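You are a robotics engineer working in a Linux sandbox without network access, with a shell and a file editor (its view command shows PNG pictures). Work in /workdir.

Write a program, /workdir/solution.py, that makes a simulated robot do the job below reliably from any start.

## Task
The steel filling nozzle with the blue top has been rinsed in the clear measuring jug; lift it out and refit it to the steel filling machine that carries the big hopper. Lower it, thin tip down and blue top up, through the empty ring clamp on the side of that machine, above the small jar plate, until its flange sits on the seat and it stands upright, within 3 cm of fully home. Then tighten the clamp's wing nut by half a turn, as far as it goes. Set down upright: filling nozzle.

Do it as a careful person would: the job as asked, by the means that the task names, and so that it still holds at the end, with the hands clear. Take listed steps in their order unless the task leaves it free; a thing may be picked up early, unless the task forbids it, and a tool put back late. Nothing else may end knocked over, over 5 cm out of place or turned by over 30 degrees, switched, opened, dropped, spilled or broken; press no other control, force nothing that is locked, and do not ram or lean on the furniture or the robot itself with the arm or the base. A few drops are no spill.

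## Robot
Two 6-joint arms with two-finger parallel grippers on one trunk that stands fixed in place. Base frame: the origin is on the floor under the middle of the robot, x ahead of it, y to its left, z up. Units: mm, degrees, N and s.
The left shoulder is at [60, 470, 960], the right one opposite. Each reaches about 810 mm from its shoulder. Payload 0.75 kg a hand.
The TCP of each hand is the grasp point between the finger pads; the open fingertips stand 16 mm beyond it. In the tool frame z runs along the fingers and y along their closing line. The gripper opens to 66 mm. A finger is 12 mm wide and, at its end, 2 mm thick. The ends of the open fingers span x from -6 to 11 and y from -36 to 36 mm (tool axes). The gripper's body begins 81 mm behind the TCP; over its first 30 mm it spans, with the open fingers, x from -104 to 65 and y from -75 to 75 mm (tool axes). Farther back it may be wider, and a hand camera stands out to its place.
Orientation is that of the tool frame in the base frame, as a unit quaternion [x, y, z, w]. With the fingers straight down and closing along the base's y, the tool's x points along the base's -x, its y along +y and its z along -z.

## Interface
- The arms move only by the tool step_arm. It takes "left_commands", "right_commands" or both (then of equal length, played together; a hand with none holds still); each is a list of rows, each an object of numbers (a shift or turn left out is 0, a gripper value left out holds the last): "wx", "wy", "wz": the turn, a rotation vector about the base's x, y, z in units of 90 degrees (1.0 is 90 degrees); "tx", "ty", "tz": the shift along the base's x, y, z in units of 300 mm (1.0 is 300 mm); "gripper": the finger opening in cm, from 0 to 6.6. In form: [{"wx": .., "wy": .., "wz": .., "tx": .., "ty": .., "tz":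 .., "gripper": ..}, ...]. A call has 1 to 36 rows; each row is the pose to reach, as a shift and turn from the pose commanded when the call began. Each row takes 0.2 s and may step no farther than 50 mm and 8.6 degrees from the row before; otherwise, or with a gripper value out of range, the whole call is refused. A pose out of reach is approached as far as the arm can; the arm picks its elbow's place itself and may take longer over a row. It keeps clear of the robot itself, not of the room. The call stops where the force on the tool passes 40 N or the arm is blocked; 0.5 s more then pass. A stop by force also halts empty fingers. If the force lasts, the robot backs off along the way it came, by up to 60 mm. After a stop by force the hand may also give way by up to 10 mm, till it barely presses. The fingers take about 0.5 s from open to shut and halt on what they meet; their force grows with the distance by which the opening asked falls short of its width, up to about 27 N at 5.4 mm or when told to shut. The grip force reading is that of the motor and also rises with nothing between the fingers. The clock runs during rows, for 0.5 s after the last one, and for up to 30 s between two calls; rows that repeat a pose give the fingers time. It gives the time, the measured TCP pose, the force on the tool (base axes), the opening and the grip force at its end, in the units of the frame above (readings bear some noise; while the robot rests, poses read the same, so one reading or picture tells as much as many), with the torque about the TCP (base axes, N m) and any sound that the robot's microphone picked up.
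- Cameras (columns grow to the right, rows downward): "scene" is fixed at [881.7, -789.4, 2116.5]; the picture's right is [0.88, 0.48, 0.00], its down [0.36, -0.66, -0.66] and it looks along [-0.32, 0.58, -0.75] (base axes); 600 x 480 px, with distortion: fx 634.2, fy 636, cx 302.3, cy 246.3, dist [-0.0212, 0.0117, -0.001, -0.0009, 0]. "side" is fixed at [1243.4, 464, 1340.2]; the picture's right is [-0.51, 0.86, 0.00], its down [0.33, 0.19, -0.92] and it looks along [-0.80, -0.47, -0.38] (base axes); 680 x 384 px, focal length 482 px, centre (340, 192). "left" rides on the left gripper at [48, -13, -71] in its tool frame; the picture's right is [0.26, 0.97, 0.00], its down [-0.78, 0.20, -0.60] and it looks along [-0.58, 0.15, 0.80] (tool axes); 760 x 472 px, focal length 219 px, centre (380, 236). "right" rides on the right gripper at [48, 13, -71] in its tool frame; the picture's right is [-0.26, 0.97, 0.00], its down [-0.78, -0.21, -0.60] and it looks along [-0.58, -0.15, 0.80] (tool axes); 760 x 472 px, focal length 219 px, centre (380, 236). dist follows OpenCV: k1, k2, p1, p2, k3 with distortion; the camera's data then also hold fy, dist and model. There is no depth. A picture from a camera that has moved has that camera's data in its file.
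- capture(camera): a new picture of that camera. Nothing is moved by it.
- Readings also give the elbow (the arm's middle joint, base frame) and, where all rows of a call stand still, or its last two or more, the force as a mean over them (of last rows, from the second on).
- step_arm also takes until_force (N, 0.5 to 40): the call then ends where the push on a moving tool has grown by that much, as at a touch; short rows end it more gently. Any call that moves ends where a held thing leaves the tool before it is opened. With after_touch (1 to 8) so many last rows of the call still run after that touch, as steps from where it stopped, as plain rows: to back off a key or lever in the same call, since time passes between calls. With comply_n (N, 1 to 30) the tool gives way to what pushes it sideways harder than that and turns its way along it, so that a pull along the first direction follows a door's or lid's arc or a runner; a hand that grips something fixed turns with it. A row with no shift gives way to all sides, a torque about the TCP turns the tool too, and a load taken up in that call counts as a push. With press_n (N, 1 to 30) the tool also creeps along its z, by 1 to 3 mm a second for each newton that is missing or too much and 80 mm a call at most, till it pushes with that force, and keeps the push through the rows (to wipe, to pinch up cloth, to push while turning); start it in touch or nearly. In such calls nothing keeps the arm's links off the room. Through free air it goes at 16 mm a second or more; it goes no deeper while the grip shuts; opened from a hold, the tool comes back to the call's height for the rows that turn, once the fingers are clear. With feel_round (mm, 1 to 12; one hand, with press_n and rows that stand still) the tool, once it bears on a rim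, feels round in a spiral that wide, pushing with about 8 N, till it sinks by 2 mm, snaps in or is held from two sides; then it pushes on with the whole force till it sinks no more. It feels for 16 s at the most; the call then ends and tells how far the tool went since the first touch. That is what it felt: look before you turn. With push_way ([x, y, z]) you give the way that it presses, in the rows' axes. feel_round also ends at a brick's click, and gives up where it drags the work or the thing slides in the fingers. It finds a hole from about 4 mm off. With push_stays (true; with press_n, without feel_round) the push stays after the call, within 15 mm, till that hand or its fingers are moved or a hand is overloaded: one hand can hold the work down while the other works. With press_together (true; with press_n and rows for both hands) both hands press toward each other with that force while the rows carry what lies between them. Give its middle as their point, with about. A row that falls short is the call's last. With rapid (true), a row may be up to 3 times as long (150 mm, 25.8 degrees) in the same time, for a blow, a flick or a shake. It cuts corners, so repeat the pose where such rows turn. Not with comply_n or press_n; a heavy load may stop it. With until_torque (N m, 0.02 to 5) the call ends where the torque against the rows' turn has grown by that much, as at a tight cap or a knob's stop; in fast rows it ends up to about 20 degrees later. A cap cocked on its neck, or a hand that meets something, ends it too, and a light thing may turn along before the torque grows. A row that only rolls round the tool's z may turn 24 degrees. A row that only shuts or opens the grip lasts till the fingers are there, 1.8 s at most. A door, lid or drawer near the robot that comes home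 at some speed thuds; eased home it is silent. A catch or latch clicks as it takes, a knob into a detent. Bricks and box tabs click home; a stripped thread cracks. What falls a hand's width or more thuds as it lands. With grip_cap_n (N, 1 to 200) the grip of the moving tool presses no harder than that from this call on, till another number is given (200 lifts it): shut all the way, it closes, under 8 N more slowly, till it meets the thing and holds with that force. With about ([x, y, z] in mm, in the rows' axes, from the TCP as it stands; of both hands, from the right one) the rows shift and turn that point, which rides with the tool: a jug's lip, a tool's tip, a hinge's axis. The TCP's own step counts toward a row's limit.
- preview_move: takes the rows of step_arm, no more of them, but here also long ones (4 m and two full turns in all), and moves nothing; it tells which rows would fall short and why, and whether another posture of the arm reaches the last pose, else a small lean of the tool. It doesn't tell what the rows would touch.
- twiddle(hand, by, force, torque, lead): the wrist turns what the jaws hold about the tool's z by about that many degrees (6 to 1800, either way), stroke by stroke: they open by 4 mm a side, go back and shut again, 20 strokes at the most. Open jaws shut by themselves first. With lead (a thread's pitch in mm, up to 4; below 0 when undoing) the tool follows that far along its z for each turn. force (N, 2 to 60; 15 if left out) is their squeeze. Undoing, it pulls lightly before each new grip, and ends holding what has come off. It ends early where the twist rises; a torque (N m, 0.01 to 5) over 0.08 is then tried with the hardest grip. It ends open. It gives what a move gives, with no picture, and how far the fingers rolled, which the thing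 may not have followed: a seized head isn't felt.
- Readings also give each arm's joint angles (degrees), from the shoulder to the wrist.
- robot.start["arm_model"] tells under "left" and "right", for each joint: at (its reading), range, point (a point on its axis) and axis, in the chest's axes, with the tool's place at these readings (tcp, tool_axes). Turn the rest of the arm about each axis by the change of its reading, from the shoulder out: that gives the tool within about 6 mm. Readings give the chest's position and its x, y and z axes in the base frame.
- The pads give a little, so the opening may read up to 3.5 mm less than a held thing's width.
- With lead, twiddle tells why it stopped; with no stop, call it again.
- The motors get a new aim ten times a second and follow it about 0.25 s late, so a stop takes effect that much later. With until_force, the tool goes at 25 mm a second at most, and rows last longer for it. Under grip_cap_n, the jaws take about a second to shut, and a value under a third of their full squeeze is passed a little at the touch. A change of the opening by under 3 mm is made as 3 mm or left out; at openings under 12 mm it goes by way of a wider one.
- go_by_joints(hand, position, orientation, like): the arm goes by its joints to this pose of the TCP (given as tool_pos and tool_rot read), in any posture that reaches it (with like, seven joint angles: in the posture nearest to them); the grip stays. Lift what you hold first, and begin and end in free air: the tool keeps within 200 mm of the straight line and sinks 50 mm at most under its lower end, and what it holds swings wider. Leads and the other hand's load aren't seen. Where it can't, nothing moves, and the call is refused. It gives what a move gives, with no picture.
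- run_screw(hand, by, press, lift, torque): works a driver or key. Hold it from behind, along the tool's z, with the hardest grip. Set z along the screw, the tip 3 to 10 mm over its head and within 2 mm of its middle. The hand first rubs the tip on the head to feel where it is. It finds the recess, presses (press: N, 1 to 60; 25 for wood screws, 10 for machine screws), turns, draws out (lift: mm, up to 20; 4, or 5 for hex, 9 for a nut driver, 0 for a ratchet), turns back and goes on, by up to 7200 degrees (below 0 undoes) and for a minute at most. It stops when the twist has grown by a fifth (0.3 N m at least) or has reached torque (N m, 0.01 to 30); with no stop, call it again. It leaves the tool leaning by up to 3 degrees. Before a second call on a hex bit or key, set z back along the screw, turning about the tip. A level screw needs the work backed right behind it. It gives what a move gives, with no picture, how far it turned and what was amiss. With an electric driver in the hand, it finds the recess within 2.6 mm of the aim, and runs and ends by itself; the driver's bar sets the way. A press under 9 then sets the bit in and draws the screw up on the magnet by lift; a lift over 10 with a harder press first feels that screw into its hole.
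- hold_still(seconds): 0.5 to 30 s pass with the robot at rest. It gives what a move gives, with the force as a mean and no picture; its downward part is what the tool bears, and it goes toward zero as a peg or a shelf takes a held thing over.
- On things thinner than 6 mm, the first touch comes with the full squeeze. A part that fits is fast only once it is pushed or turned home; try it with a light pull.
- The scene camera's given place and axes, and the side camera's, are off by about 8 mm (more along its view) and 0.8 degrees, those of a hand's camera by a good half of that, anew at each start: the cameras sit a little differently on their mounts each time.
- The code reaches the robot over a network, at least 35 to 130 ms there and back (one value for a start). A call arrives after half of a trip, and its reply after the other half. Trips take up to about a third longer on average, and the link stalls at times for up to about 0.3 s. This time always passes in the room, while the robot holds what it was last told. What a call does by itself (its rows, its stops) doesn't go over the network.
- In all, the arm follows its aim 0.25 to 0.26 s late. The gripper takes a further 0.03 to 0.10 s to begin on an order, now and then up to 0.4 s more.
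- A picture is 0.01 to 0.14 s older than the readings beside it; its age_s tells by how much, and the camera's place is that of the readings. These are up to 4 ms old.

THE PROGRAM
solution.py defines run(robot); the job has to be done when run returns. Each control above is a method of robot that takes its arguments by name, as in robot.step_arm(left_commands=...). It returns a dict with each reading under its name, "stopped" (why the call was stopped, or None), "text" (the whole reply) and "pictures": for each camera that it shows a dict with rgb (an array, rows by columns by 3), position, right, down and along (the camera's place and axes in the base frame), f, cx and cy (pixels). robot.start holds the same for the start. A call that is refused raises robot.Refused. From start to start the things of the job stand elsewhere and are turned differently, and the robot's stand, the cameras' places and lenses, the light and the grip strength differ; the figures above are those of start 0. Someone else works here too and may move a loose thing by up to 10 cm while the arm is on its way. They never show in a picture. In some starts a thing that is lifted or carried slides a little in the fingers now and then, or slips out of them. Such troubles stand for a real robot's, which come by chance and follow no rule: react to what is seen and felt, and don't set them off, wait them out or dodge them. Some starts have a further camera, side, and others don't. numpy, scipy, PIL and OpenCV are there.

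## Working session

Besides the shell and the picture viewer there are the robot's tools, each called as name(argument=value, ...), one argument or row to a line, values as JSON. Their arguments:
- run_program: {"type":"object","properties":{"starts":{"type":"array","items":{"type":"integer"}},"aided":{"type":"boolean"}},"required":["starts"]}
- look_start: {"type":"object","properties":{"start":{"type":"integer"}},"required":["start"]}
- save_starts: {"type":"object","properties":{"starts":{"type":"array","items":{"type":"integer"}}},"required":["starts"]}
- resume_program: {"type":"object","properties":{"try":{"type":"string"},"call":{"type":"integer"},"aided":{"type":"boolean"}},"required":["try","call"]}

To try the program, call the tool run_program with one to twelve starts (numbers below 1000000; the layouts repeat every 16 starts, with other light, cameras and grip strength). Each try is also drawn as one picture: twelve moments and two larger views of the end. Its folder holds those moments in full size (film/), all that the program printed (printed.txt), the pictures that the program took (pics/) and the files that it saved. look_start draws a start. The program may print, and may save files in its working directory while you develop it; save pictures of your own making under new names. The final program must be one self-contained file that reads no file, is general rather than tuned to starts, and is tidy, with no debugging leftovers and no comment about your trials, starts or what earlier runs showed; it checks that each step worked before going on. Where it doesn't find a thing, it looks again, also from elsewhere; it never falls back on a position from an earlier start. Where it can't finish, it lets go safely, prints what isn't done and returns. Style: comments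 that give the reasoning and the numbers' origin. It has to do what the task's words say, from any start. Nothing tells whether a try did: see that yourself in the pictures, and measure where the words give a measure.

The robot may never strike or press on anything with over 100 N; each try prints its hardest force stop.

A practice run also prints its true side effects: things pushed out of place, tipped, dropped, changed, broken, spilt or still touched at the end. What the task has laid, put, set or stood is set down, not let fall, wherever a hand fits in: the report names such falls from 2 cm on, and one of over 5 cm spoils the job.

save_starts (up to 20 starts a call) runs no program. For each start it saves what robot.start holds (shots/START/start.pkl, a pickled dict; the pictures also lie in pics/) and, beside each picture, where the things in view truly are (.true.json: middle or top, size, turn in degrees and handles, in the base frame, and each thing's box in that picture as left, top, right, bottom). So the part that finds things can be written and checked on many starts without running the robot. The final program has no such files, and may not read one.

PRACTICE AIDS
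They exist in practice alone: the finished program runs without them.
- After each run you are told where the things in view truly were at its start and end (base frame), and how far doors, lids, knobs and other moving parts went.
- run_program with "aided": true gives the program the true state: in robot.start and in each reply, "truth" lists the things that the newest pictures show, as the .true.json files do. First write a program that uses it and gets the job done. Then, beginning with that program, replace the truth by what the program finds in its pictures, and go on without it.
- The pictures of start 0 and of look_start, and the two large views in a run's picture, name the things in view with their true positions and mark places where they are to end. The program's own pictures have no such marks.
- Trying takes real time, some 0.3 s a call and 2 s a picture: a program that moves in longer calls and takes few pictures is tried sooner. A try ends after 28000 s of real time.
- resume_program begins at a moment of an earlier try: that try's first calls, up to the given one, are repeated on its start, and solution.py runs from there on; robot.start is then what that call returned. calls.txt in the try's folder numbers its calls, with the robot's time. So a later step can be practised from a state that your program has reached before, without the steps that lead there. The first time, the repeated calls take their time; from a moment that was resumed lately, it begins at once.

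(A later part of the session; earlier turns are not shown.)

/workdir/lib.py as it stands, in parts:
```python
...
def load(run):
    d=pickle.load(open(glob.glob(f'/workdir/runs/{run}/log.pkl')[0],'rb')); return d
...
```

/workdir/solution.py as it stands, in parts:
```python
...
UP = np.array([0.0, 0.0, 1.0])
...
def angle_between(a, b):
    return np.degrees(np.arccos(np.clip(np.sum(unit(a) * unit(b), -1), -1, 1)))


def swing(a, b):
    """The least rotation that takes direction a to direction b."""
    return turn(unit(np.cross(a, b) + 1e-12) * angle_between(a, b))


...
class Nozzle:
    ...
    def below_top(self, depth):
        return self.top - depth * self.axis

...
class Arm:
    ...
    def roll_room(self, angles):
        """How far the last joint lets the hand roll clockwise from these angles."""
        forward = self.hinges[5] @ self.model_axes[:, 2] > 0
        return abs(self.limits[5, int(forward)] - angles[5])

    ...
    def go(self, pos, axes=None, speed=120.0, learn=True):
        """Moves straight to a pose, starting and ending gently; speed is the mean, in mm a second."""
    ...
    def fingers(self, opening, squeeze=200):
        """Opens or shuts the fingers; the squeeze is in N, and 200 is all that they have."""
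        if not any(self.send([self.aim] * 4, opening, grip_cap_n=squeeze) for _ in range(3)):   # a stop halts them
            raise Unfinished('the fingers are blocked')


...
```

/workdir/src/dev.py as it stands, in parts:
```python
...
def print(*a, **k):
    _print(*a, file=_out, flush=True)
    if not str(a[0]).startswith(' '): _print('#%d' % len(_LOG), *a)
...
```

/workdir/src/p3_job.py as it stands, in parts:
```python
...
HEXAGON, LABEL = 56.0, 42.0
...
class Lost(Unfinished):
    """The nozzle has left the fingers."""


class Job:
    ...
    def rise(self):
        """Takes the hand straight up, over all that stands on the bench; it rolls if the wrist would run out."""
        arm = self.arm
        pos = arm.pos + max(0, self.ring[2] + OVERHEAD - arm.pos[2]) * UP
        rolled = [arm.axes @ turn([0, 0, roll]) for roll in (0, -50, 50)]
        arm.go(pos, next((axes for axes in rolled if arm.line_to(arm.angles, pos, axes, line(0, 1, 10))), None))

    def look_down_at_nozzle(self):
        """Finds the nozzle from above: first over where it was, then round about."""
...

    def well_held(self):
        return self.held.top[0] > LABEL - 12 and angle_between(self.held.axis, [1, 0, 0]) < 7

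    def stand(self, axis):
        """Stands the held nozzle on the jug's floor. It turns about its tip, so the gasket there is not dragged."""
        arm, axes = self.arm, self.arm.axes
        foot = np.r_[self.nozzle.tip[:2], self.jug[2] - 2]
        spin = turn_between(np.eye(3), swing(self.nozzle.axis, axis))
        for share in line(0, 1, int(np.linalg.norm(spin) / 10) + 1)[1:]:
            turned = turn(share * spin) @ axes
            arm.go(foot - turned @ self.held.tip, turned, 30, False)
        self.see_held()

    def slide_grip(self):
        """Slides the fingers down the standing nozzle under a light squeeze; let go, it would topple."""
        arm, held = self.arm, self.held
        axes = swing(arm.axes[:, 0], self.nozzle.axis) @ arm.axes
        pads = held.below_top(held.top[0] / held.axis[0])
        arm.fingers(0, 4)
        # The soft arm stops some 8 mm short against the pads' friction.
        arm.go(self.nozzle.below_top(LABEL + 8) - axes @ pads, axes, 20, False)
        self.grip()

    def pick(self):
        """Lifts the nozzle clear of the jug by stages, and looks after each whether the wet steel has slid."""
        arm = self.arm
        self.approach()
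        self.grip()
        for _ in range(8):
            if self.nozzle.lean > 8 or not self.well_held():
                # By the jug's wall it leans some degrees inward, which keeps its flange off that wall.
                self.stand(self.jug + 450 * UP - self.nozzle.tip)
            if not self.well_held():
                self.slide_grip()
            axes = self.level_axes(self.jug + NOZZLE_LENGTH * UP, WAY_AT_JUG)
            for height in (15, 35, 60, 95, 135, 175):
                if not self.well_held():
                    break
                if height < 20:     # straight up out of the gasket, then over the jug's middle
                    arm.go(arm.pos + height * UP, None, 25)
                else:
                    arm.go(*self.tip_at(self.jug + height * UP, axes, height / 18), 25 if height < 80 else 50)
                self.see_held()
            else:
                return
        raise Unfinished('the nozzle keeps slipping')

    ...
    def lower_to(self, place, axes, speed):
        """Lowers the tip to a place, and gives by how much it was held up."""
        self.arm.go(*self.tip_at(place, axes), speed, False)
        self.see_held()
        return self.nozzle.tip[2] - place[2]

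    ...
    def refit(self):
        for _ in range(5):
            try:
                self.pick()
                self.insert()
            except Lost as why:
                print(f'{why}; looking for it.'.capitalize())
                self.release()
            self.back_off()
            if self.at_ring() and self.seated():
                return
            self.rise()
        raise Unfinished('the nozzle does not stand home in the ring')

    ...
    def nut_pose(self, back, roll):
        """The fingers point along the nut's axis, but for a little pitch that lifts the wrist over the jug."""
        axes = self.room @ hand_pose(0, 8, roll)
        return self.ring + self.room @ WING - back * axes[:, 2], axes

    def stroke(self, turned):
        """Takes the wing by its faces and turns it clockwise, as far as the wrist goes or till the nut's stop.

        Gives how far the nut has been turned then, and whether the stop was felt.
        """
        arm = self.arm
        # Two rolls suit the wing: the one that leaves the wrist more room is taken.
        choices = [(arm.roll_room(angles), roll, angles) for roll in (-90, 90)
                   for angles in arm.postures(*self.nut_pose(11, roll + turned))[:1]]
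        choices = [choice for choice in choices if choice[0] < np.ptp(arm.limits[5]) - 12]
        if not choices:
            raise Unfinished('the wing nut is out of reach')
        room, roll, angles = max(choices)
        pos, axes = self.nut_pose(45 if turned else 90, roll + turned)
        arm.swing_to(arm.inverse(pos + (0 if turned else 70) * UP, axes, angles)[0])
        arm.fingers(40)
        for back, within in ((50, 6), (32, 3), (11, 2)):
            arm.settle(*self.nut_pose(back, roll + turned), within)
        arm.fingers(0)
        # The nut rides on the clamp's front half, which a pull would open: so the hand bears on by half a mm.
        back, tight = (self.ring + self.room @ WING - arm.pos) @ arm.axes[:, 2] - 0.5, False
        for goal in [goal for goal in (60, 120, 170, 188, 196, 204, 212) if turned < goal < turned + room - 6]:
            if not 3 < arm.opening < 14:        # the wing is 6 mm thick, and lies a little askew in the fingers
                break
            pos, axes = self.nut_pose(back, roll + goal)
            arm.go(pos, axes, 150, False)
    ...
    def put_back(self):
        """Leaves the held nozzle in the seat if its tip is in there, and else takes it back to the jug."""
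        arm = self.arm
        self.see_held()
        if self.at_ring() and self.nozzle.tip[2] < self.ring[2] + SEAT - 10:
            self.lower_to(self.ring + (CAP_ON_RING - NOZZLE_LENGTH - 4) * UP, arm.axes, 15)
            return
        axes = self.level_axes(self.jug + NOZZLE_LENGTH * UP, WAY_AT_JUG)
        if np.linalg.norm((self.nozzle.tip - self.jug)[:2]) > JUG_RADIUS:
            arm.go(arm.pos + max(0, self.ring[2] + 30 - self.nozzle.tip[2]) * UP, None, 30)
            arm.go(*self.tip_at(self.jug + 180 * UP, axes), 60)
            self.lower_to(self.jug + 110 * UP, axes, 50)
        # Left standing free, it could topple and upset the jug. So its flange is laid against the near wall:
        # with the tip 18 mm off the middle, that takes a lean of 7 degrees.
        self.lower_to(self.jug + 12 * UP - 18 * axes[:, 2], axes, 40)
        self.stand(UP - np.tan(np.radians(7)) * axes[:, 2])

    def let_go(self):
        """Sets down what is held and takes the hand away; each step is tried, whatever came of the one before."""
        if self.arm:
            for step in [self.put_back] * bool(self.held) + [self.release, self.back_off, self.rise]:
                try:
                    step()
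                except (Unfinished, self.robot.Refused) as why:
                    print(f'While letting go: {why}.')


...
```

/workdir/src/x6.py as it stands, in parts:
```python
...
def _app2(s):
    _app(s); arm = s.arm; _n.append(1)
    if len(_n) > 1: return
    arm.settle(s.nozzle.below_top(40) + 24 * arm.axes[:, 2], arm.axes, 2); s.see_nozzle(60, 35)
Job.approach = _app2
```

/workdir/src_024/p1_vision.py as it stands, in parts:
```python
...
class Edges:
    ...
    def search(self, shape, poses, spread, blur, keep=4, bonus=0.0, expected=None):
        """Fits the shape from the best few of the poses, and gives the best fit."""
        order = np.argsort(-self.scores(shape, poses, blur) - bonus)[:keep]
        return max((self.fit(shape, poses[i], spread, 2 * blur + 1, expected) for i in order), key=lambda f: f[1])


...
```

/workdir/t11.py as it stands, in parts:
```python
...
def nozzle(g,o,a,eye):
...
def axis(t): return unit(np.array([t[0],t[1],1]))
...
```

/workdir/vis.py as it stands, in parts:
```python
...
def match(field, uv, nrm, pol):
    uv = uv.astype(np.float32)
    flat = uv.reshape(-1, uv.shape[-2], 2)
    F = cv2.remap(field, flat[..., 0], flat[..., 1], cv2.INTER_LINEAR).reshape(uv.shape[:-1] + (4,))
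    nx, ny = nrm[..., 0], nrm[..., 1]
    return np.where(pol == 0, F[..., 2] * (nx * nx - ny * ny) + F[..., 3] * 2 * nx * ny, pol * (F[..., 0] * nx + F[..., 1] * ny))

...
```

```bash
cd /workdir && python3 - <<'E'
import pickle, numpy as np
for d in ('027_start40','026_start15'):
    L=pickle.load(open(f'runs/{d}/log.pkl','rb'))['log']
    for i,(n,kw,r) in enumerate(L):
        if r.get('stopped'):
            print(d,i+1,n,{k:(v if not isinstance(v,list) else (len(v),v[-1])) for k,v in kw.items()})
            print(r['text'][:900]); s=[k for k in r if k.endswith('wrist_force')]
            for j in range(i-3,i+3): print(j+1,L[j][0],[ (L[j][2].get(k)) for k in ('left_tool_pos','left_wrist_force','left_gripper_width','right_tool_pos','right_wrist_force','right_gripper_width')][(0 if 'start40' in d else 3):][:3])
E
grep -E '^ *#(8[6-9]|9[0-7]) ' runs/026_start15/dev.txt | grep -v look | cut -c1-170
```

```text
027_start40 60 step_arm {'left_commands': (4, {'tx': 0.0, 'ty': 0.0, 'tz': 0.0, 'wx': 0.0, 'wy': 0.0, 'wz': 0.0, 'gripper': 4.4}), 'grip_cap_n': 200}
clock: 91.2
left_tool_pos: [695.2, 283.0, 1011.9]
left_tool_rot: [0.512, 0.557, 0.474, 0.45]
left_wrist_force: [4.2, -2.5, 4.5]
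left_mean force: [-24.91, 7.05, 1.34]
left_ft_torque: [-0.01, -0.32, -0.43]
left_gripper_width: 42.1
left_finger_force: 4.1
left_joint angles: [24.6, 33.4, 0.0, 83.8, 60.5, -32.9, -140.7]
left_elbow: [255.1, 381.1, 1178.2]
right_tool_pos: [300.5, -470.0, 1158.1]
right_tool_rot: [0.0, 1.0, 0.001, -0.003]
right_wrist_force: [0.1, 0.1, 0.5]
right_mean force: [0.32, 0.16, -0.2]
right_ft_torque: [-0.02, -0.1, -0.01]
right_gripper_width: 65.9
right_finger_force: 0.1
right_joint angles: [-0.1, -19.2, 0.0, 90.8, 0.1, 108.9, -0.1]
right_elbow: [17.2, -470.1, 1263.1]
left joints allow a turn about the tool's z of: [30.0, -310.0]
chest position: [-1.0, 0.1, 959.8]
chest axes: [[1.0, -0.0001, 0.0011], [0.0001, 1.0, -0.0003], [-0.0011, 0.0003, 1.0]]
stops so far: 1, the hard
57 step_arm [[698.1, 282.5, 1028.5], [-27.6, 6.7, 1.1], 6.6]
58 step_arm [[698.1, 282.7, 1028.3], [-23.3, 2.6, 2.0], 7.1]
59 step_arm [[698.0, 282.6, 1028.5], [-19.7, 6.3, 3.8], 7.0]
60 step_arm [[695.2, 283.0, 1011.9], [4.2, -2.5, 4.5], 42.1]
61 go_by_joints [[695.8, 282.6, 1021.4], [-14.2, 5.8, 7.3], 23.5]
62 step_arm [[695.0, 282.2, 1012.1], [-25.4, 6.3, 4.6], 44.0]
026_start15 94 step_arm {'right_commands': (4, {'tx': 0.0, 'ty': 0.0, 'tz': 0.0, 'wx': 0.0, 'wy': 0.0, 'wz': 0.0, 'gripper': 4.4}), 'grip_cap_n': 200}
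clock: 131.9
left_tool_pos: [300.6, 469.5, 1158.5]
left_tool_rot: [0.0, 1.0, 0.0, -0.002]
left_wrist_force: [0.4, 0.7, 0.1]
left_mean force: [0.26, 0.23, -0.26]
left_ft_torque: [0.01, 0.0, -0.05]
left_gripper_width: 66.0
left_finger_force: 0.1
left_joint angles: [0.2, -19.3, 0.0, 90.8, 0.0, 108.8, 0.2]
left_elbow: [17.0, 470.0, 1263.0]
right_tool_pos: [598.1, -531.3, 1010.5]
right_tool_rot: [0.572, 0.503, 0.487, 0.427]
right_wrist_force: [-14.5, 0.3, -0.4]
right_mean force: [-31.92, 4.61, -1.66]
right_ft_torque: [-0.17, -0.14, -0.06]
right_gripper_width: 43.3
right_finger_force: 0.1
right_joint angles: [-10.2, 12.1, 0.0, 119.2, -18.7, -33.3, 111.5]
right_elbow: [179.0, -491.0, 1240.9]
right joints allow a turn about the tool's z of: [60.0, -280.0]
chest position: [-0.8, 0.1, 959.9]
chest axes: [[1.0, 0.0, 0.0009], [0.0, 1.0, -0.0001], [-0.0009, 0.0001, 1.0]]
stops so far: 1, the hardest 
91 step_arm [[601.1, -532.5, 1027.5], [-25.6, 2.8, 0.7], 6.6]
92 step_arm [[601.1, -532.1, 1027.4], [-25.2, 3.4, 3.5], 7.3]
93 step_arm [[601.1, -532.2, 1027.4], [-28.6, 4.1, 0.6], 7.3]
94 step_arm [[598.1, -531.3, 1010.5], [-14.5, 0.3, -0.4], 43.3]
95 go_by_joints [[599.5, -532.0, 1022.5], [-11.7, 1.8, 6.1], 18.9]
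96 step_arm [[598.4, -531.6, 1012.2], [-23.3, 2.8, 2.8], 43.8]
  #86 t115 go [ 579.6 -529.9 1023.6] err [-0.1 -1.5 -0.4] [-0.1 -0.  -0.2] dq [-0.2  0.1  0.   0.1 -0.1 -0.2] ++-+++ F[-15   2   0] w39.6/0
  #87 t116 go [ 600.4 -529.9 1020.7] err [-0.6 -0.4  1.2] [-0.   0.  -0.2] dq [ 0.1 -0.3  0.1  0.4  0.2 -0.3] ++-++- F[-14   2   1] w39.6/0
  #88 fingers (0,) [ 600.2 -530.1 1021.1] F[-14   2   3] w6.6/33
  #89 t122 go [ 600.7 -529.9 1020.7] err [ 0.4  0.3 -0.5] [-0.3  0.   0.3] dq [-0.1  0.1 -0.1 -0.5 -0.1  0. ] ++-+-+ F[-16   2   0] w5.9/33
  #90 t125 go [ 600.7 -529.9 1020.7] err [-1.3  1.2  0.2] [-0.4  0.1  0.4] dq [-0.  -0.2  0.3 -0.7 -0.1  0.1] +-++++ F[15 -2 -8] w5.7/33
  #91 t128 go [ 600.7 -529.9 1020.7] err [-0.3  2.  -0.2] [-0.7  0.1  0.4] dq [ 0.1 -0.1  0.1 -0.4  0.1 -0.4] ++-+++ F[-26   3   1] w6.6/32
  #92 t130 go [ 600.7 -529.9 1020.7] err [-0.3  2.4 -0.3] [-3.4  0.2  1. ] dq [ 0.1 -0.1  0.  -0.9  0.1 -2.7] -+-+-+ F[-25   3   4] w7.3/33
  #93 t131 go [ 600.4 -527.6 1020.4] err [ 0.  -0.1 -0. ] [-0.7 -0.1  0.2] dq [-0.1  0.   0.  -0.3 -0.2 -0.5] -+-+-+ F[-29   4   1] w7.3/33
  #95 swing right [-10.   12.3 118.5 -20.2 -32.9 108.9] [ 598.7 -527.5 1015.5] F[-12   2   6] w18.9/2
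  #96 fingers (44,) [ 597.4 -527.2 1005.2] F[-23   3   3] w43.8/0
  #97 t136 go [ 566.8 -529.9 1025.5] err [-2.8  1.4 -2.7] [0.3 0.4 0.1] dq [ 0.1 -0.2  0.7  0.  -0.1  0.2] --++-- F[16 -2 -5] w44.0/0
```

```bash
cd /workdir && python3 - <<'E'
import glob,re,pickle,numpy as np
for d in sorted(glob.glob('runs/02[4-7]_*')+glob.glob('runs/019_*')):
    t=open(d+'/dev.txt').read().split('\n')
    out=[]
    for i,l in enumerate(t):
        m=re.search(r'fingers \(0,\) \[(.*?)\].* w([\d.]+)/',l)
        if m and 3<float(m[2])<15:
            p=np.array(m[1].split(),float)
            g=re.search(r'go \[(.*?)\]',t[i-1]); g=np.array(g[1].split(),float)
            ws=[]
            for k in t[i+1:]:
                if 'fingers (44' in k:
                    q=np.array(re.search(r'\[(.*?)\]',k)[1].split(),float); break
                w=re.search(r'F\[(.*?)\] w([\d.]+)/',k)
                if w: ws.append(w[2]+'('+w[1].split()[0]+')')
            out.append('dx%+.1f w%s -> %s open d%s'%((p-g)[0],m[2],' '.join(ws),np.round(q-p).astype(int)))
    if out: print(d[5:],' | '.join(out))
E
```

```text
019_start1 dx+0.0 w6.7 -> 5.9(-7) 5.9(18) 6.6(-9) 6.6(-7) open d[ 0 -1  1] | dx-0.3 w6.6 -> 7.5(-24) 7.5(-22) open d[0 0 1]
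019_start14 dx+0.9 w9.5 -> 6.1(-3) 5.9(14) 6.6(14) 7.5(-18) 7.4(-23) open d[ 0  2 -3]
019_start15 dx+0.7 w6.6 -> 5.9(-21) 5.7(-5) 6.6(8) 7.5(-3) 7.3(-4) open d[ 0 -3 -2]
019_start2 dx+1.7 w6.8 -> 6.2(14) 5.6(-4) 6.5(-16) 7.4(1) 7.4(1) open d[-2  0  0]
019_start4 dx+0.8 w10.9 -> 10.9(-13) 10.5(21) 6.7(1) 8.0(-1) 8.0(-5) open d[-4  7  5]
019_start7 dx+1.3 w6.5 -> 6.2(17) 5.6(-13) 6.5(1) 7.4(-6) 7.4(-7) open d[ 0  1 -1]
024_start11 dx+1.0 w9.6 -> 9.0(-16) 5.9(-10) 6.5(-16) 7.4(-25) 7.4(-23) open d[-1  2 -3]
024_start15 dx+0.3 w6.6 -> 5.9(-17) 5.9(-9) 6.6(-12) 7.7(16) 7.5(19) open d[-1 -1  0]
024_start3 dx+0.1 w6.7 -> 5.9(-12) 5.9(-3) 6.7(13) 7.7(-12) 7.6(-16) open d[1 1 0]
024_start8 dx+1.7 w6.7 -> 5.9(4) 5.9(-7) 6.7(1) 7.8(2) 7.8(-1) open d[ 0  2 -1]
025_start11 dx+1.5 w9.3 -> 8.4(2) 5.9(-19) 6.5(-24) 7.8(-7) 7.8(-4) open d[-2  0 -5]
025_start15 dx-0.1 w6.6 -> 5.9(-24) 5.9(-4) 6.6(12) 7.7(-18) 7.5(-18) open d[1 0 1]
025_start2 dx+1.1 w6.5 -> 5.9(-10) 5.9(5) 6.8(15) 7.4(10) 7.4(15) open d[0 1 0]
025_start3 dx+1.0 w6.7 -> 5.9(-8) 5.9(9) 6.7(-21) 6.7(-19) open d[0 0 0] | dx+1.1 w6.7 -> 7.9(11) 7.9(7) open d[0 1 2]
025_start4 dx+0.4 w9.7 -> 8.6(-3) 6.1(-5) 6.7(-14) 7.6(3) 7.3(-2) open d[-2  3 -3]
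025_start8 dx-1.1 w6.7 -> 5.9(-11) 5.9(-12) 6.7(18) 7.4(-15) 7.4(-20) open d[ 1 -1 -2]
026_start15 dx-0.2 w6.6 -> 5.9(-16) 5.7(15) 6.6(-26) 7.3(-25) 7.3(-29) 18.9(-12) open d[ -3   3 -16]
026_start2 dx+0.8 w6.8 -> 5.9(-18) 5.9(0) 6.8(24) 7.4(-3) 7.4(0) open d[0 3 2]
026_start4 dx+0.7 w11.1 -> 11.3(-12) 11.3(11) 11.3(-15) 11.3(13) 12.2(10) 12.2(18) open d[-2  0  1]
027_start32 dx+0.4 w6.8 -> 6.0(-13) 5.8(22) 6.6(-19) 7.5(-20) 7.3(-18) open d[ 1  2 -2]
027_start33 dx-0.6 w6.8 -> 6.4(15) 5.6(-9) 6.4(25) 6.4(16) open d[0 0 1] | dx+0.7 w6.4 -> 7.6(-22) 7.6(-16) open d[0 0 1]
027_start34 dx+1.4 w6.7 -> 5.9(-14) 5.9(-2) 6.7(-4) 7.3(-12) 7.3(-10) open d[ 0  4 -7]
027_start35 dx+1.2 w9.2 -> 6.1(-21) 6.1(5) 6.8(-18) 7.9(8) 7.9(3) open d[0 1 0]
027_start36 dx+1.8 w11.1 -> 11.1(-5) 11.1(15) 6.8(5) 7.9(-9) 7.5(2) open d[-4  6 -2]
027_start37 dx+1.1 w6.6 -> 5.9(2) 5.9(-2) 6.6(7) 7.6(4) 7.6(4) open d[ 0  0 -2]
027_start38 dx+1.3 w6.5 -> 5.8(-15) 5.8(1) 6.5(-7) 7.5(2) 7.5(4) open d[ 0  0 -3]
027_start39 dx+1.1 w6.7 -> 6.0(1) 6.0(4) 6.4(-2) 7.6(-23) 7.4(-16) open d[ 0 -1 -1]
027_start40 dx+1.9 w10.9 -> 10.6(-8) 5.7(-10) 6.6(-28) 7.1(-23) 7.0(-20) 23.5(-14) open d[ -4   1 -18]
027_start41 dx-0.1 w6.6 -> 5.9(-9) 5.9(17) 6.6(1) 7.7(-22) 7.5(-17) open d[1 0 0]
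027_start42 dx+0.7 w6.8 -> 5.9(17) 5.9(-11) 6.8(-13) 6.8(-12) open d[0 1 0] | dx+0.3 w6.8 -> 7.8(9) 7.8(6) open d[0 0 1]
027_start43 dx+2.0 w11.2 -> 11.2(0) 11.2(-11) 10.8(2) 10.8(-2) 11.5(3) 11.5(-3) open d[-1 -3 -3]
```

```bash
cd /workdir && python3 - <<'E'
import pickle, numpy as np, re, glob
for d in sorted(glob.glob('runs/026_*')):
    t=open(d+'/dev.txt').read().split('\n'); ns=[]
    for l in t:
        if 'too deep' in l: break
        m=re.match(r' +nozzle \[(.*?)\] \[(.*?)\] ([\d.]+)',l)
        if m and float(m[3])>.5:
            top=np.array(m[1].split(),float); a=np.radians(np.array(m[2].split(),float)); ax=np.r_[a,np.sqrt(1-a@a)]
            ns.append(np.round(top-232*ax,1))
    print(d[9:], 'start',ns[3], 'lifted', ns[-2]-ns[3], 'stood', ns[-1]-ns[3])
L=pickle.load(open('runs/026_start3/log.pkl','rb'))['log']
for n,kw,r in L:
    for t in r.get('truth') or []:
        if 'gasket' in t['name'] or 'jug' in t['name']: print(t); break
    else: continue
    if 'gasket' in t['name']: break
E
```

```text
start1 start [476.3 -25.2 851.7] lifted [-21.    2.1   8. ] stood [-21.    1.4   4.1]
start15 start [ 369.1 -623.3  849.7] lifted [-17.2  -4.5  11.4] stood [-14.3  -8.1   3.5]
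start2 start [387.  168.  849.7] lifted [-16.8   0.7   9.4] stood [-20.   -3.2   3. ]
start3 start [305.8 -78.2 850.3] lifted [-20.    0.4   5.1] stood [-20.    0.4   5.1]
start4 start [ 381.9 -198.8  853.5] lifted [-18.2   0.6  10.6] stood [-17.    3.3   4.4]
start8 start [465.  -16.4 852.1] lifted [-21.3  -5.6   4. ] stood [-21.3  -5.6   4. ]
{'name': 'lotion jug', 'centre': [314.0, -95.0, 920.0], 'size': [173.0, 120.0, 145.0], 'yaw': -90.0, 'tilt': 0, 'foot_top_z': [848.0, 993.0], 'handles': [[314.0, -175.0, 928.0]]}
{'name': 'lotion jug', 'centre': [314.0, -95.0, 920.0], 'size': [173.0, 120.0, 145.0], 'yaw': -90.0, 'tilt': 0, 'foot_top_z': [848.0, 993.0], 'handles': [[314.0, -175.0, 928.0]]}
{'name': 'lotion jug', 'centre': [314.0, -95.0, 920.0], 'size': [173.0, 120.0, 145.0], 'yaw': -90.0, 'tilt': 0, 'foot_top_z': [848.0, 993.0], 'handles': [[314.0, -175.0, 928.0]]}
{'name': 'lotion jug', 'centre': [314.0, -95.0, 920.0], 'size': [173.0, 120.0, 145.0], 'yaw': -90.0, 'tilt': 0, 'foot_top_z': [848.0, 993.0], 'handles': [[314.0, -175.0, 928.0]]}
{'name': 'lotion jug', 'centre': [314.0, -95.0, 920.0], 'size': [173.0, 120.0, 145.0], 'yaw': -90.0, 'tilt': 0, 'foot_top_z': [848.0, 993.0], 'handles': [[314.0, -175.0, 928.0]]}
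{'name': 'lotion jug', 'centre': [314.0, -95.0, 920.0], 'size': [173.0, 120.0, 145.0], 'yaw': -90.0, 'tilt': 0, 'foot_top_z': [848.0, 993.0], 'handles': [[314.0, -175.0, 928.0]]}
{'name': 'lotion jug', 'centre': [314.0, -95.0, 920.0], 'size': [173.0, 120.0, 145.0], 'yaw': -90.0, 'tilt': 0, 'foot_top_z': [848.0, 993.0], 'handles': [[314.0, -175.0, 928.0]]}
{'name': 'lotion jug', 'centre': [314.0, -95.0, 920.0], 'size': [173.0, 120.0, 145.0], 'yaw': -90.0, 'tilt': 0, 'foot_top_z': [848.0, 993.0], 'handles': [[314.0, -175.0, 928.0]]}
{'name': 'lotion jug', 'centre': [314.0, -95.0, 920.0], 'size': [173.0, 120.0, 145.0], 'yaw': -90.0, 'tilt': 0, 'foot_top_z': [848.0, 993.0], 'handles': [[314.0, -175.0, 928.0]]}
{'name': 'lotion jug', 'centre': [314.0, -95.0, 920.0], 'size': [173.0, 120.0, 145.0], 'yaw': -90.0, 'tilt': 0, 'foot_top_z': [848.0, 993.0], 'handles': [[314.0, -175.0, 928.0]]}
{'name': 'lotion jug', 'centre': [314.0, -95.0, 920.0], 'size': [173.0, 120.0, 145.0], 'yaw': -90.0, 'tilt': 0, 'foot_top_z': [848.0, 993.0], 'handles': [[314.0, -175.0, 928.0]]}
{'name': 'lotion jug', 'centre': [314.0, -95.0, 920.0], 'size': [173.0, 120.0, 145.0], 'yaw': -90.0, 'tilt': 0, 'foot_top_z': [848.0, 993.0], 'handles': [[314.0, -175.0, 928.0]]}
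{'name': 'lotion jug', 'centre': [314.0, -95.0, 920.0], 'size': [173.0, 120.0, 145.0], 'yaw': -90.0, 'tilt': 0, 'foot_top_z': [848.0, 993.0], 'handles': [[314.0, -175.0, 928.0]]}
{'name': 'lotion jug', 'centre': [314.0, -95.0, 920.0], 'size': [173.0, 120.0, 145.0], 'yaw': -90.0, 'tilt': 0, 'foot_top_z': [848.0, 993.0], 'handles': [[314.0, -175.0, 928.0]]}
{'name': 'lotion jug', 'centre': [314.0, -95.0, 920.0], 'size': [173.0, 120.0, 145.0], 'yaw': -90.0, 'tilt': 0, 'foot_top_z': [848.0, 993.0], 'handles': [[314.0, -175.0, 928.0]]}
{'name': 'lotion jug', 'centre': [314.0, -95.0, 920.0], 'size': [173.0, 120.0, 145.0], 'yaw': -90.0, 'tilt': 0, 'foot_top_z': [848.0, 993.0], 'handles': [[314.0, -175.0, 928.0]]}
{'name': 'lotion jug', 'centre': [314.0, -95.0, 920.0], 'size': [173.0, 120.0, 145.0], 'yaw': -90.0, 'tilt': 0, 'foot_top_z': [848.0, 993.0], 'handles': [[314.0, -175.0, 928.0]]}
{'name': 'lotion jug', 'centre': [314.0, -95.0, 920.0], 'size': [173.0, 120.0, 145.0], 'yaw': -90.0, 'tilt': 0, 'foot_top_z': [848.0, 993.0], 'handles': [[314.0, -175.0, 928.0]]}
{'name': 'lotion jug', 'centre': [314.0, -95.0, 920.0], 'size': [173.0, 120.0, 145.0], 'yaw': -90.0, 'tilt': 0, 'foot_top_z': [848.0, 993.0], 'handles': [[314.0, -175.0, 928.0]]}
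{'name': 'lotion jug', 'centre': [314.0, -95.0, 920.0], 'size': [173.0, 120.0, 145.0], 'yaw': -90.0, 'tilt': 0, 'foot_top_z': [848.0, 993.0], 'handles': [[314.0, -175.0, 928.0]]}
{'name': 'lotion jug', 'centre': [311.0, -94.0, 922.0], 'size': [173.0, 120.0, 145.0], 'yaw': -90.0, 'tilt': 2, 'foot_top_z': [847.0, 997.0], 'handles': [[311.0, -175.0, 930.0]]}
{'name': 'lotion jug', 'centre': [311.0, -94.0, 922.0], 'size': [173.0, 120.0, 145.0], 'yaw': -90.0, 'tilt': 2, 'foot_top_z': [847.0, 997.0], 'handles': [[311.0, -175.0, 930.0]]}
{'name': 'lotion jug', 'centre': [415.0, -117.0, 899.0], 'size': [173.0, 120.0, 145.0], 'yaw': -102.0, 'tilt': 86, 'foot_top_z': [819.0, 979.0], 'handles': [[406.0, -195.0, 884.0]]}
{'name': 'lotion jug', 'centre': [415.0, -117.0, 899.0], 'size': [173.0, 120.0, 145.0], 'yaw': -102.0, 'tilt': 86, 'foot_top_z': [819.0, 979.0], 'handles': [[406.0, -195.0, 884.0]]}
{'name': 'lotion jug', 'centre': [415.0, -117.0, 899.0], 'size': [173.0, 120.0, 145.0], 'yaw': -102.0, 'tilt': 86, 'foot_top_z': [819.0, 979.0], 'handles': [[406.0, -195.0, 884.0]]}
{'name': 'lotion jug', 'centre': [415.0, -117.0, 899.0], 'size': [173.0, 120.0, 145.0], 'yaw': -102.0, 'tilt': 86, 'foot_top_z': [819.0, 979.0], 'handles': [[406.0, -195.0, 884.0]]}
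{'name': 'lotion jug', 'centre': [415.0, -117.0, 899.0], 'size': [173.0, 120.0, 145.0], 'yaw': -102.0, 'tilt': 86, 'foot_top_z': [819.0, 979.0], 'handles': [[406.0, -195.0, 884.0]]}
{'name': 'lotion jug', 'centre': [415.0, -117.0, 899.0], 'size': [173.0, 120.0, 145.0], 'yaw': -102.0, 'tilt': 86, 'foot_top_z': [819.0, 979.0], 'handles': [[406.0, -195.0, 884.0]]}
{'name': 'lotion jug', 'centre': [415.0, -117.0, 899.0], 'size': [173.0, 120.0, 145.0], 'yaw': -102.0, 'tilt': 86, 'foot_top_z': [819.0, 979.0], 'handles': [[406.0, -195.0, 884.0]]}
{'name': 'lotion jug', 'centre': [415.0, -117.0, 899.0], 'size': [173.0, 120.0, 145.0], 'yaw': -102.0, 'tilt': 86, 'foot_top_z': [819.0, 979.0], 'handles': [[406.0, -195.0, 884.0]]}
{'name': 'lotion jug', 'centre': [415.0, -117.0, 899.0], 'size': [173.0, 120.0, 145.0], 'yaw': -102.0, 'tilt': 86, 'foot_top_z': [819.0, 979.0], 'handles': [[406.0, -195.0, 884.0]]}
{'name': 'lotion jug', 'centre': [415.0, -117.0, 899.0], 'size': [173.0, 120.0, 145.0], 'yaw': -102.0, 'tilt': 86, 'foot_top_z': [819.0, 979.0], 'handles': [[406.0, -195.0, 884.0]]}
{'name': 'lotion jug', 'centre': [415.0, -117.0, 899.0], 'size': [173.0, 120.0, 145.0], 'yaw': -102.0, 'tilt': 86, 'foot_top_z': [819.0, 979.0], 'handles': [[406.0, -195.0, 884.0]]}
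{'name': 'lotion jug', 'centre': [415.0, -117.0, 899.0], 'size': [173.0, 120.0, 145.0], 'yaw': -102.0, 'tilt': 86, 'foot_top_z': [819.0, 979.0], 'handles': [[406.0, -195.0, 884.0]]}
{'name': 'lotion jug', 'centre': [415.0, -117.0, 899.0], 'size': [173.0, 120.0, 145.0], 'yaw': -102.0, 'tilt': 86, 'foot_top_z': [819.0, 979.0], 'handles': [[406.0, -195.0, 884.0]]}
{'name': 'lotion jug', 'centre': [415.0, -117.0, 899.0], 'size': [173.0, 120.0, 145.0], 'yaw': -102.0, 'tilt': 86, 'foot_top_z': [819.0, 979.0], 'handles': [[406.0, -195.0, 884.0]]}
{'name': 'lotion jug', 'centre': [415.0, -117.0, 899.0], 'size': [173.0, 120.0, 145.0], 'yaw': -102.0, 'tilt': 86, 'foot_top_z': [819.0, 979.0], 'handles': [[406.0, -195.0, 884.0]]}
{'name': 'lotion jug', 'centre': [415.0, -117.0, 899.0], 'size': [173.0, 120.0, 145.0], 'yaw': -102.0, 'tilt': 86, 'foot_top_z': [819.0, 979.0], 'handles': [[406.0, -195.0, 884.0]]}
{'name': 'lotion jug', 'centre': [415.0, -117.0, 899.0], 'size': [173.0, 120.0, 145.0], 'yaw': -102.0, 'tilt': 86, 'foot_top_z': [819.0, 979.0], 'handles': [[406.0, -195.0, 884.0]]}
{'name': 'lotion jug', 'centre': [415.0, -117.0, 899.0], 'size': [173.0, 120.0, 145.0], 'yaw': -102.0, 'tilt': 86, 'foot_top_z': [819.0, 979.0], 'handles': [[406.0, -195.0, 884.0]]}
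{'name': 'lotion jug', 'centre': [415.0, -117.0, 899.0], 'size': [173.0, 120.0, 145.0], 'yaw': -102.0, 'tilt': 86, 'foot_top_z': [819.0, 979.0], 'handles': [[406.0, -195.0, 884.0]]}
{'name': 'lotion jug', 'centre': [415.0, -117.0, 899.0], 'size': [173.0, 120.0, 145.0], 'yaw': -102.0, 'tilt': 86, 'foot_top_z': [819.0, 979.0], 'handles': [[406.0, -195.0, 884.0]]}
{'name': 'lotion jug', 'centre': [415.0, -117.0, 899.0], 'size': [173.0, 120.0, 145.0], 'yaw': -102.0, 'tilt': 86, 'foot_top_z': [819.0, 979.0], 'handles': [[406.0, -195.0, 884.0]]}
{'name': 'lotion jug', 'centre': [415.0, -117.0, 899.0], 'size': [173.0, 120.0, 145.0], 'yaw': -102.0, 'tilt': 86, 'foot_top_z': [819.0, 979.0], 'handles': [[406.0, -195.0, 884.0]]}
```

View /workdir/runs/026_start1/fit_024.jpg

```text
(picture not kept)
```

```bash
cd /workdir
python3 - <<'E'
p='src/p3_job.py'; s=open(p).read()
old=s[s.index('    def well_held(self):'):s.index('    def stand(self, axis):')]
new='''    def at_pads(self):
        """The point of the held nozzle's axis that lies between the pads, in the tool frame."""
        return self.held.below_top(self.held.top[0] / self.held.axis[0])

    def too_deep(self):
        # The fingers form a V, so each slip drives it toward the palm. There its cap hides the rest from the camera.
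        return self.at_pads()[2] < -24

    def well_held(self):
        return self.held.top[0] > LABEL - 12 and angle_between(self.held.axis, [1, 0, 0]) < 7 and not self.too_deep()

'''
s=s.replace(old,new)
s=s.replace('''        arm, held = self.arm, self.held
        axes = swing(arm.axes[:, 0], self.nozzle.axis) @ arm.axes
        pads = held.below_top(held.top[0] / held.axis[0])
        arm.fingers(0, 4)
        # The soft arm stops some 8 mm short against the pads' friction.
        arm.go(self.nozzle.below_top(LABEL + 8) - axes @ pads, axes, 20, False)
''','''        arm = self.arm
        axes = swing(arm.axes[:, 0], self.nozzle.axis) @ arm.axes
        arm.fingers(0, 4)
        # The soft arm stops some 8 mm short against the pads' friction.
        arm.go(self.nozzle.below_top(LABEL + 8) - axes @ self.at_pads(), axes, 20, False)
''')
s=s.replace('''            if not self.well_held():
                self.slide_grip()
''','''            if self.too_deep():
                self.put_back()
                raise Lost('the nozzle slid too deep into the fingers')
            if not self.well_held():
                self.slide_grip()
''')
s=s.replace("print(f'{why}; looking for it.'.capitalize())","print(f'{why}; taking it afresh.'.capitalize())")
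s=s.replace('"""The nozzle has left the fingers."""','"""The grip on the nozzle is lost."""')
old=s[s.index('        # Left standing free, it could topple'):s.index('    def let_go(self):')]
new='''        # Left standing free, it could topple and upset the jug. So it is laid over to the side that the wrist's
        # roll allows, 4 degrees short of the wall, and the opening finger lowers it the rest of the way.
        self.lower_to(self.jug + 8 * UP, axes, 40)
        side = np.sign(arm.roll_room(arm.angles) - np.ptp(arm.limits[5]) / 2) * axes[:, 1]
        self.stand(UP + np.tan(np.radians(12)) * side)

'''
s=s.replace(old,new)
s=s.replace("self.nut_pose(11, roll + turned)","self.nut_pose(14, roll + turned)")
s=s.replace("        for back, within in ((50, 6), (32, 3), (11, 2)):\n","        for back, within in ((50, 6), (34, 3), (14, 2)):        # the fingertips end 4 mm short of the nut's hub\n")
open(p,'w').write(s)
E
sed -i 's/+ 24 \* arm.axes/+ 27 * arm.axes/' src/x6.py; cat src/x6.py; ./build.sh; cat src/x6.py >> solution.py
```

```text
# practice only: take the nozzle deep in the fingers, as after several slips; blind the first check after the nut
_app = Job.approach
_n = []
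def _app2(s):
    _app(s); arm = s.arm; _n.append(1)
    if len(_n) > 1: return
    arm.settle(s.nozzle.below_top(40) + 27 * arm.axes[:, 2], arm.axes, 2); s.see_nozzle(60, 35)
Job.approach = _app2
```

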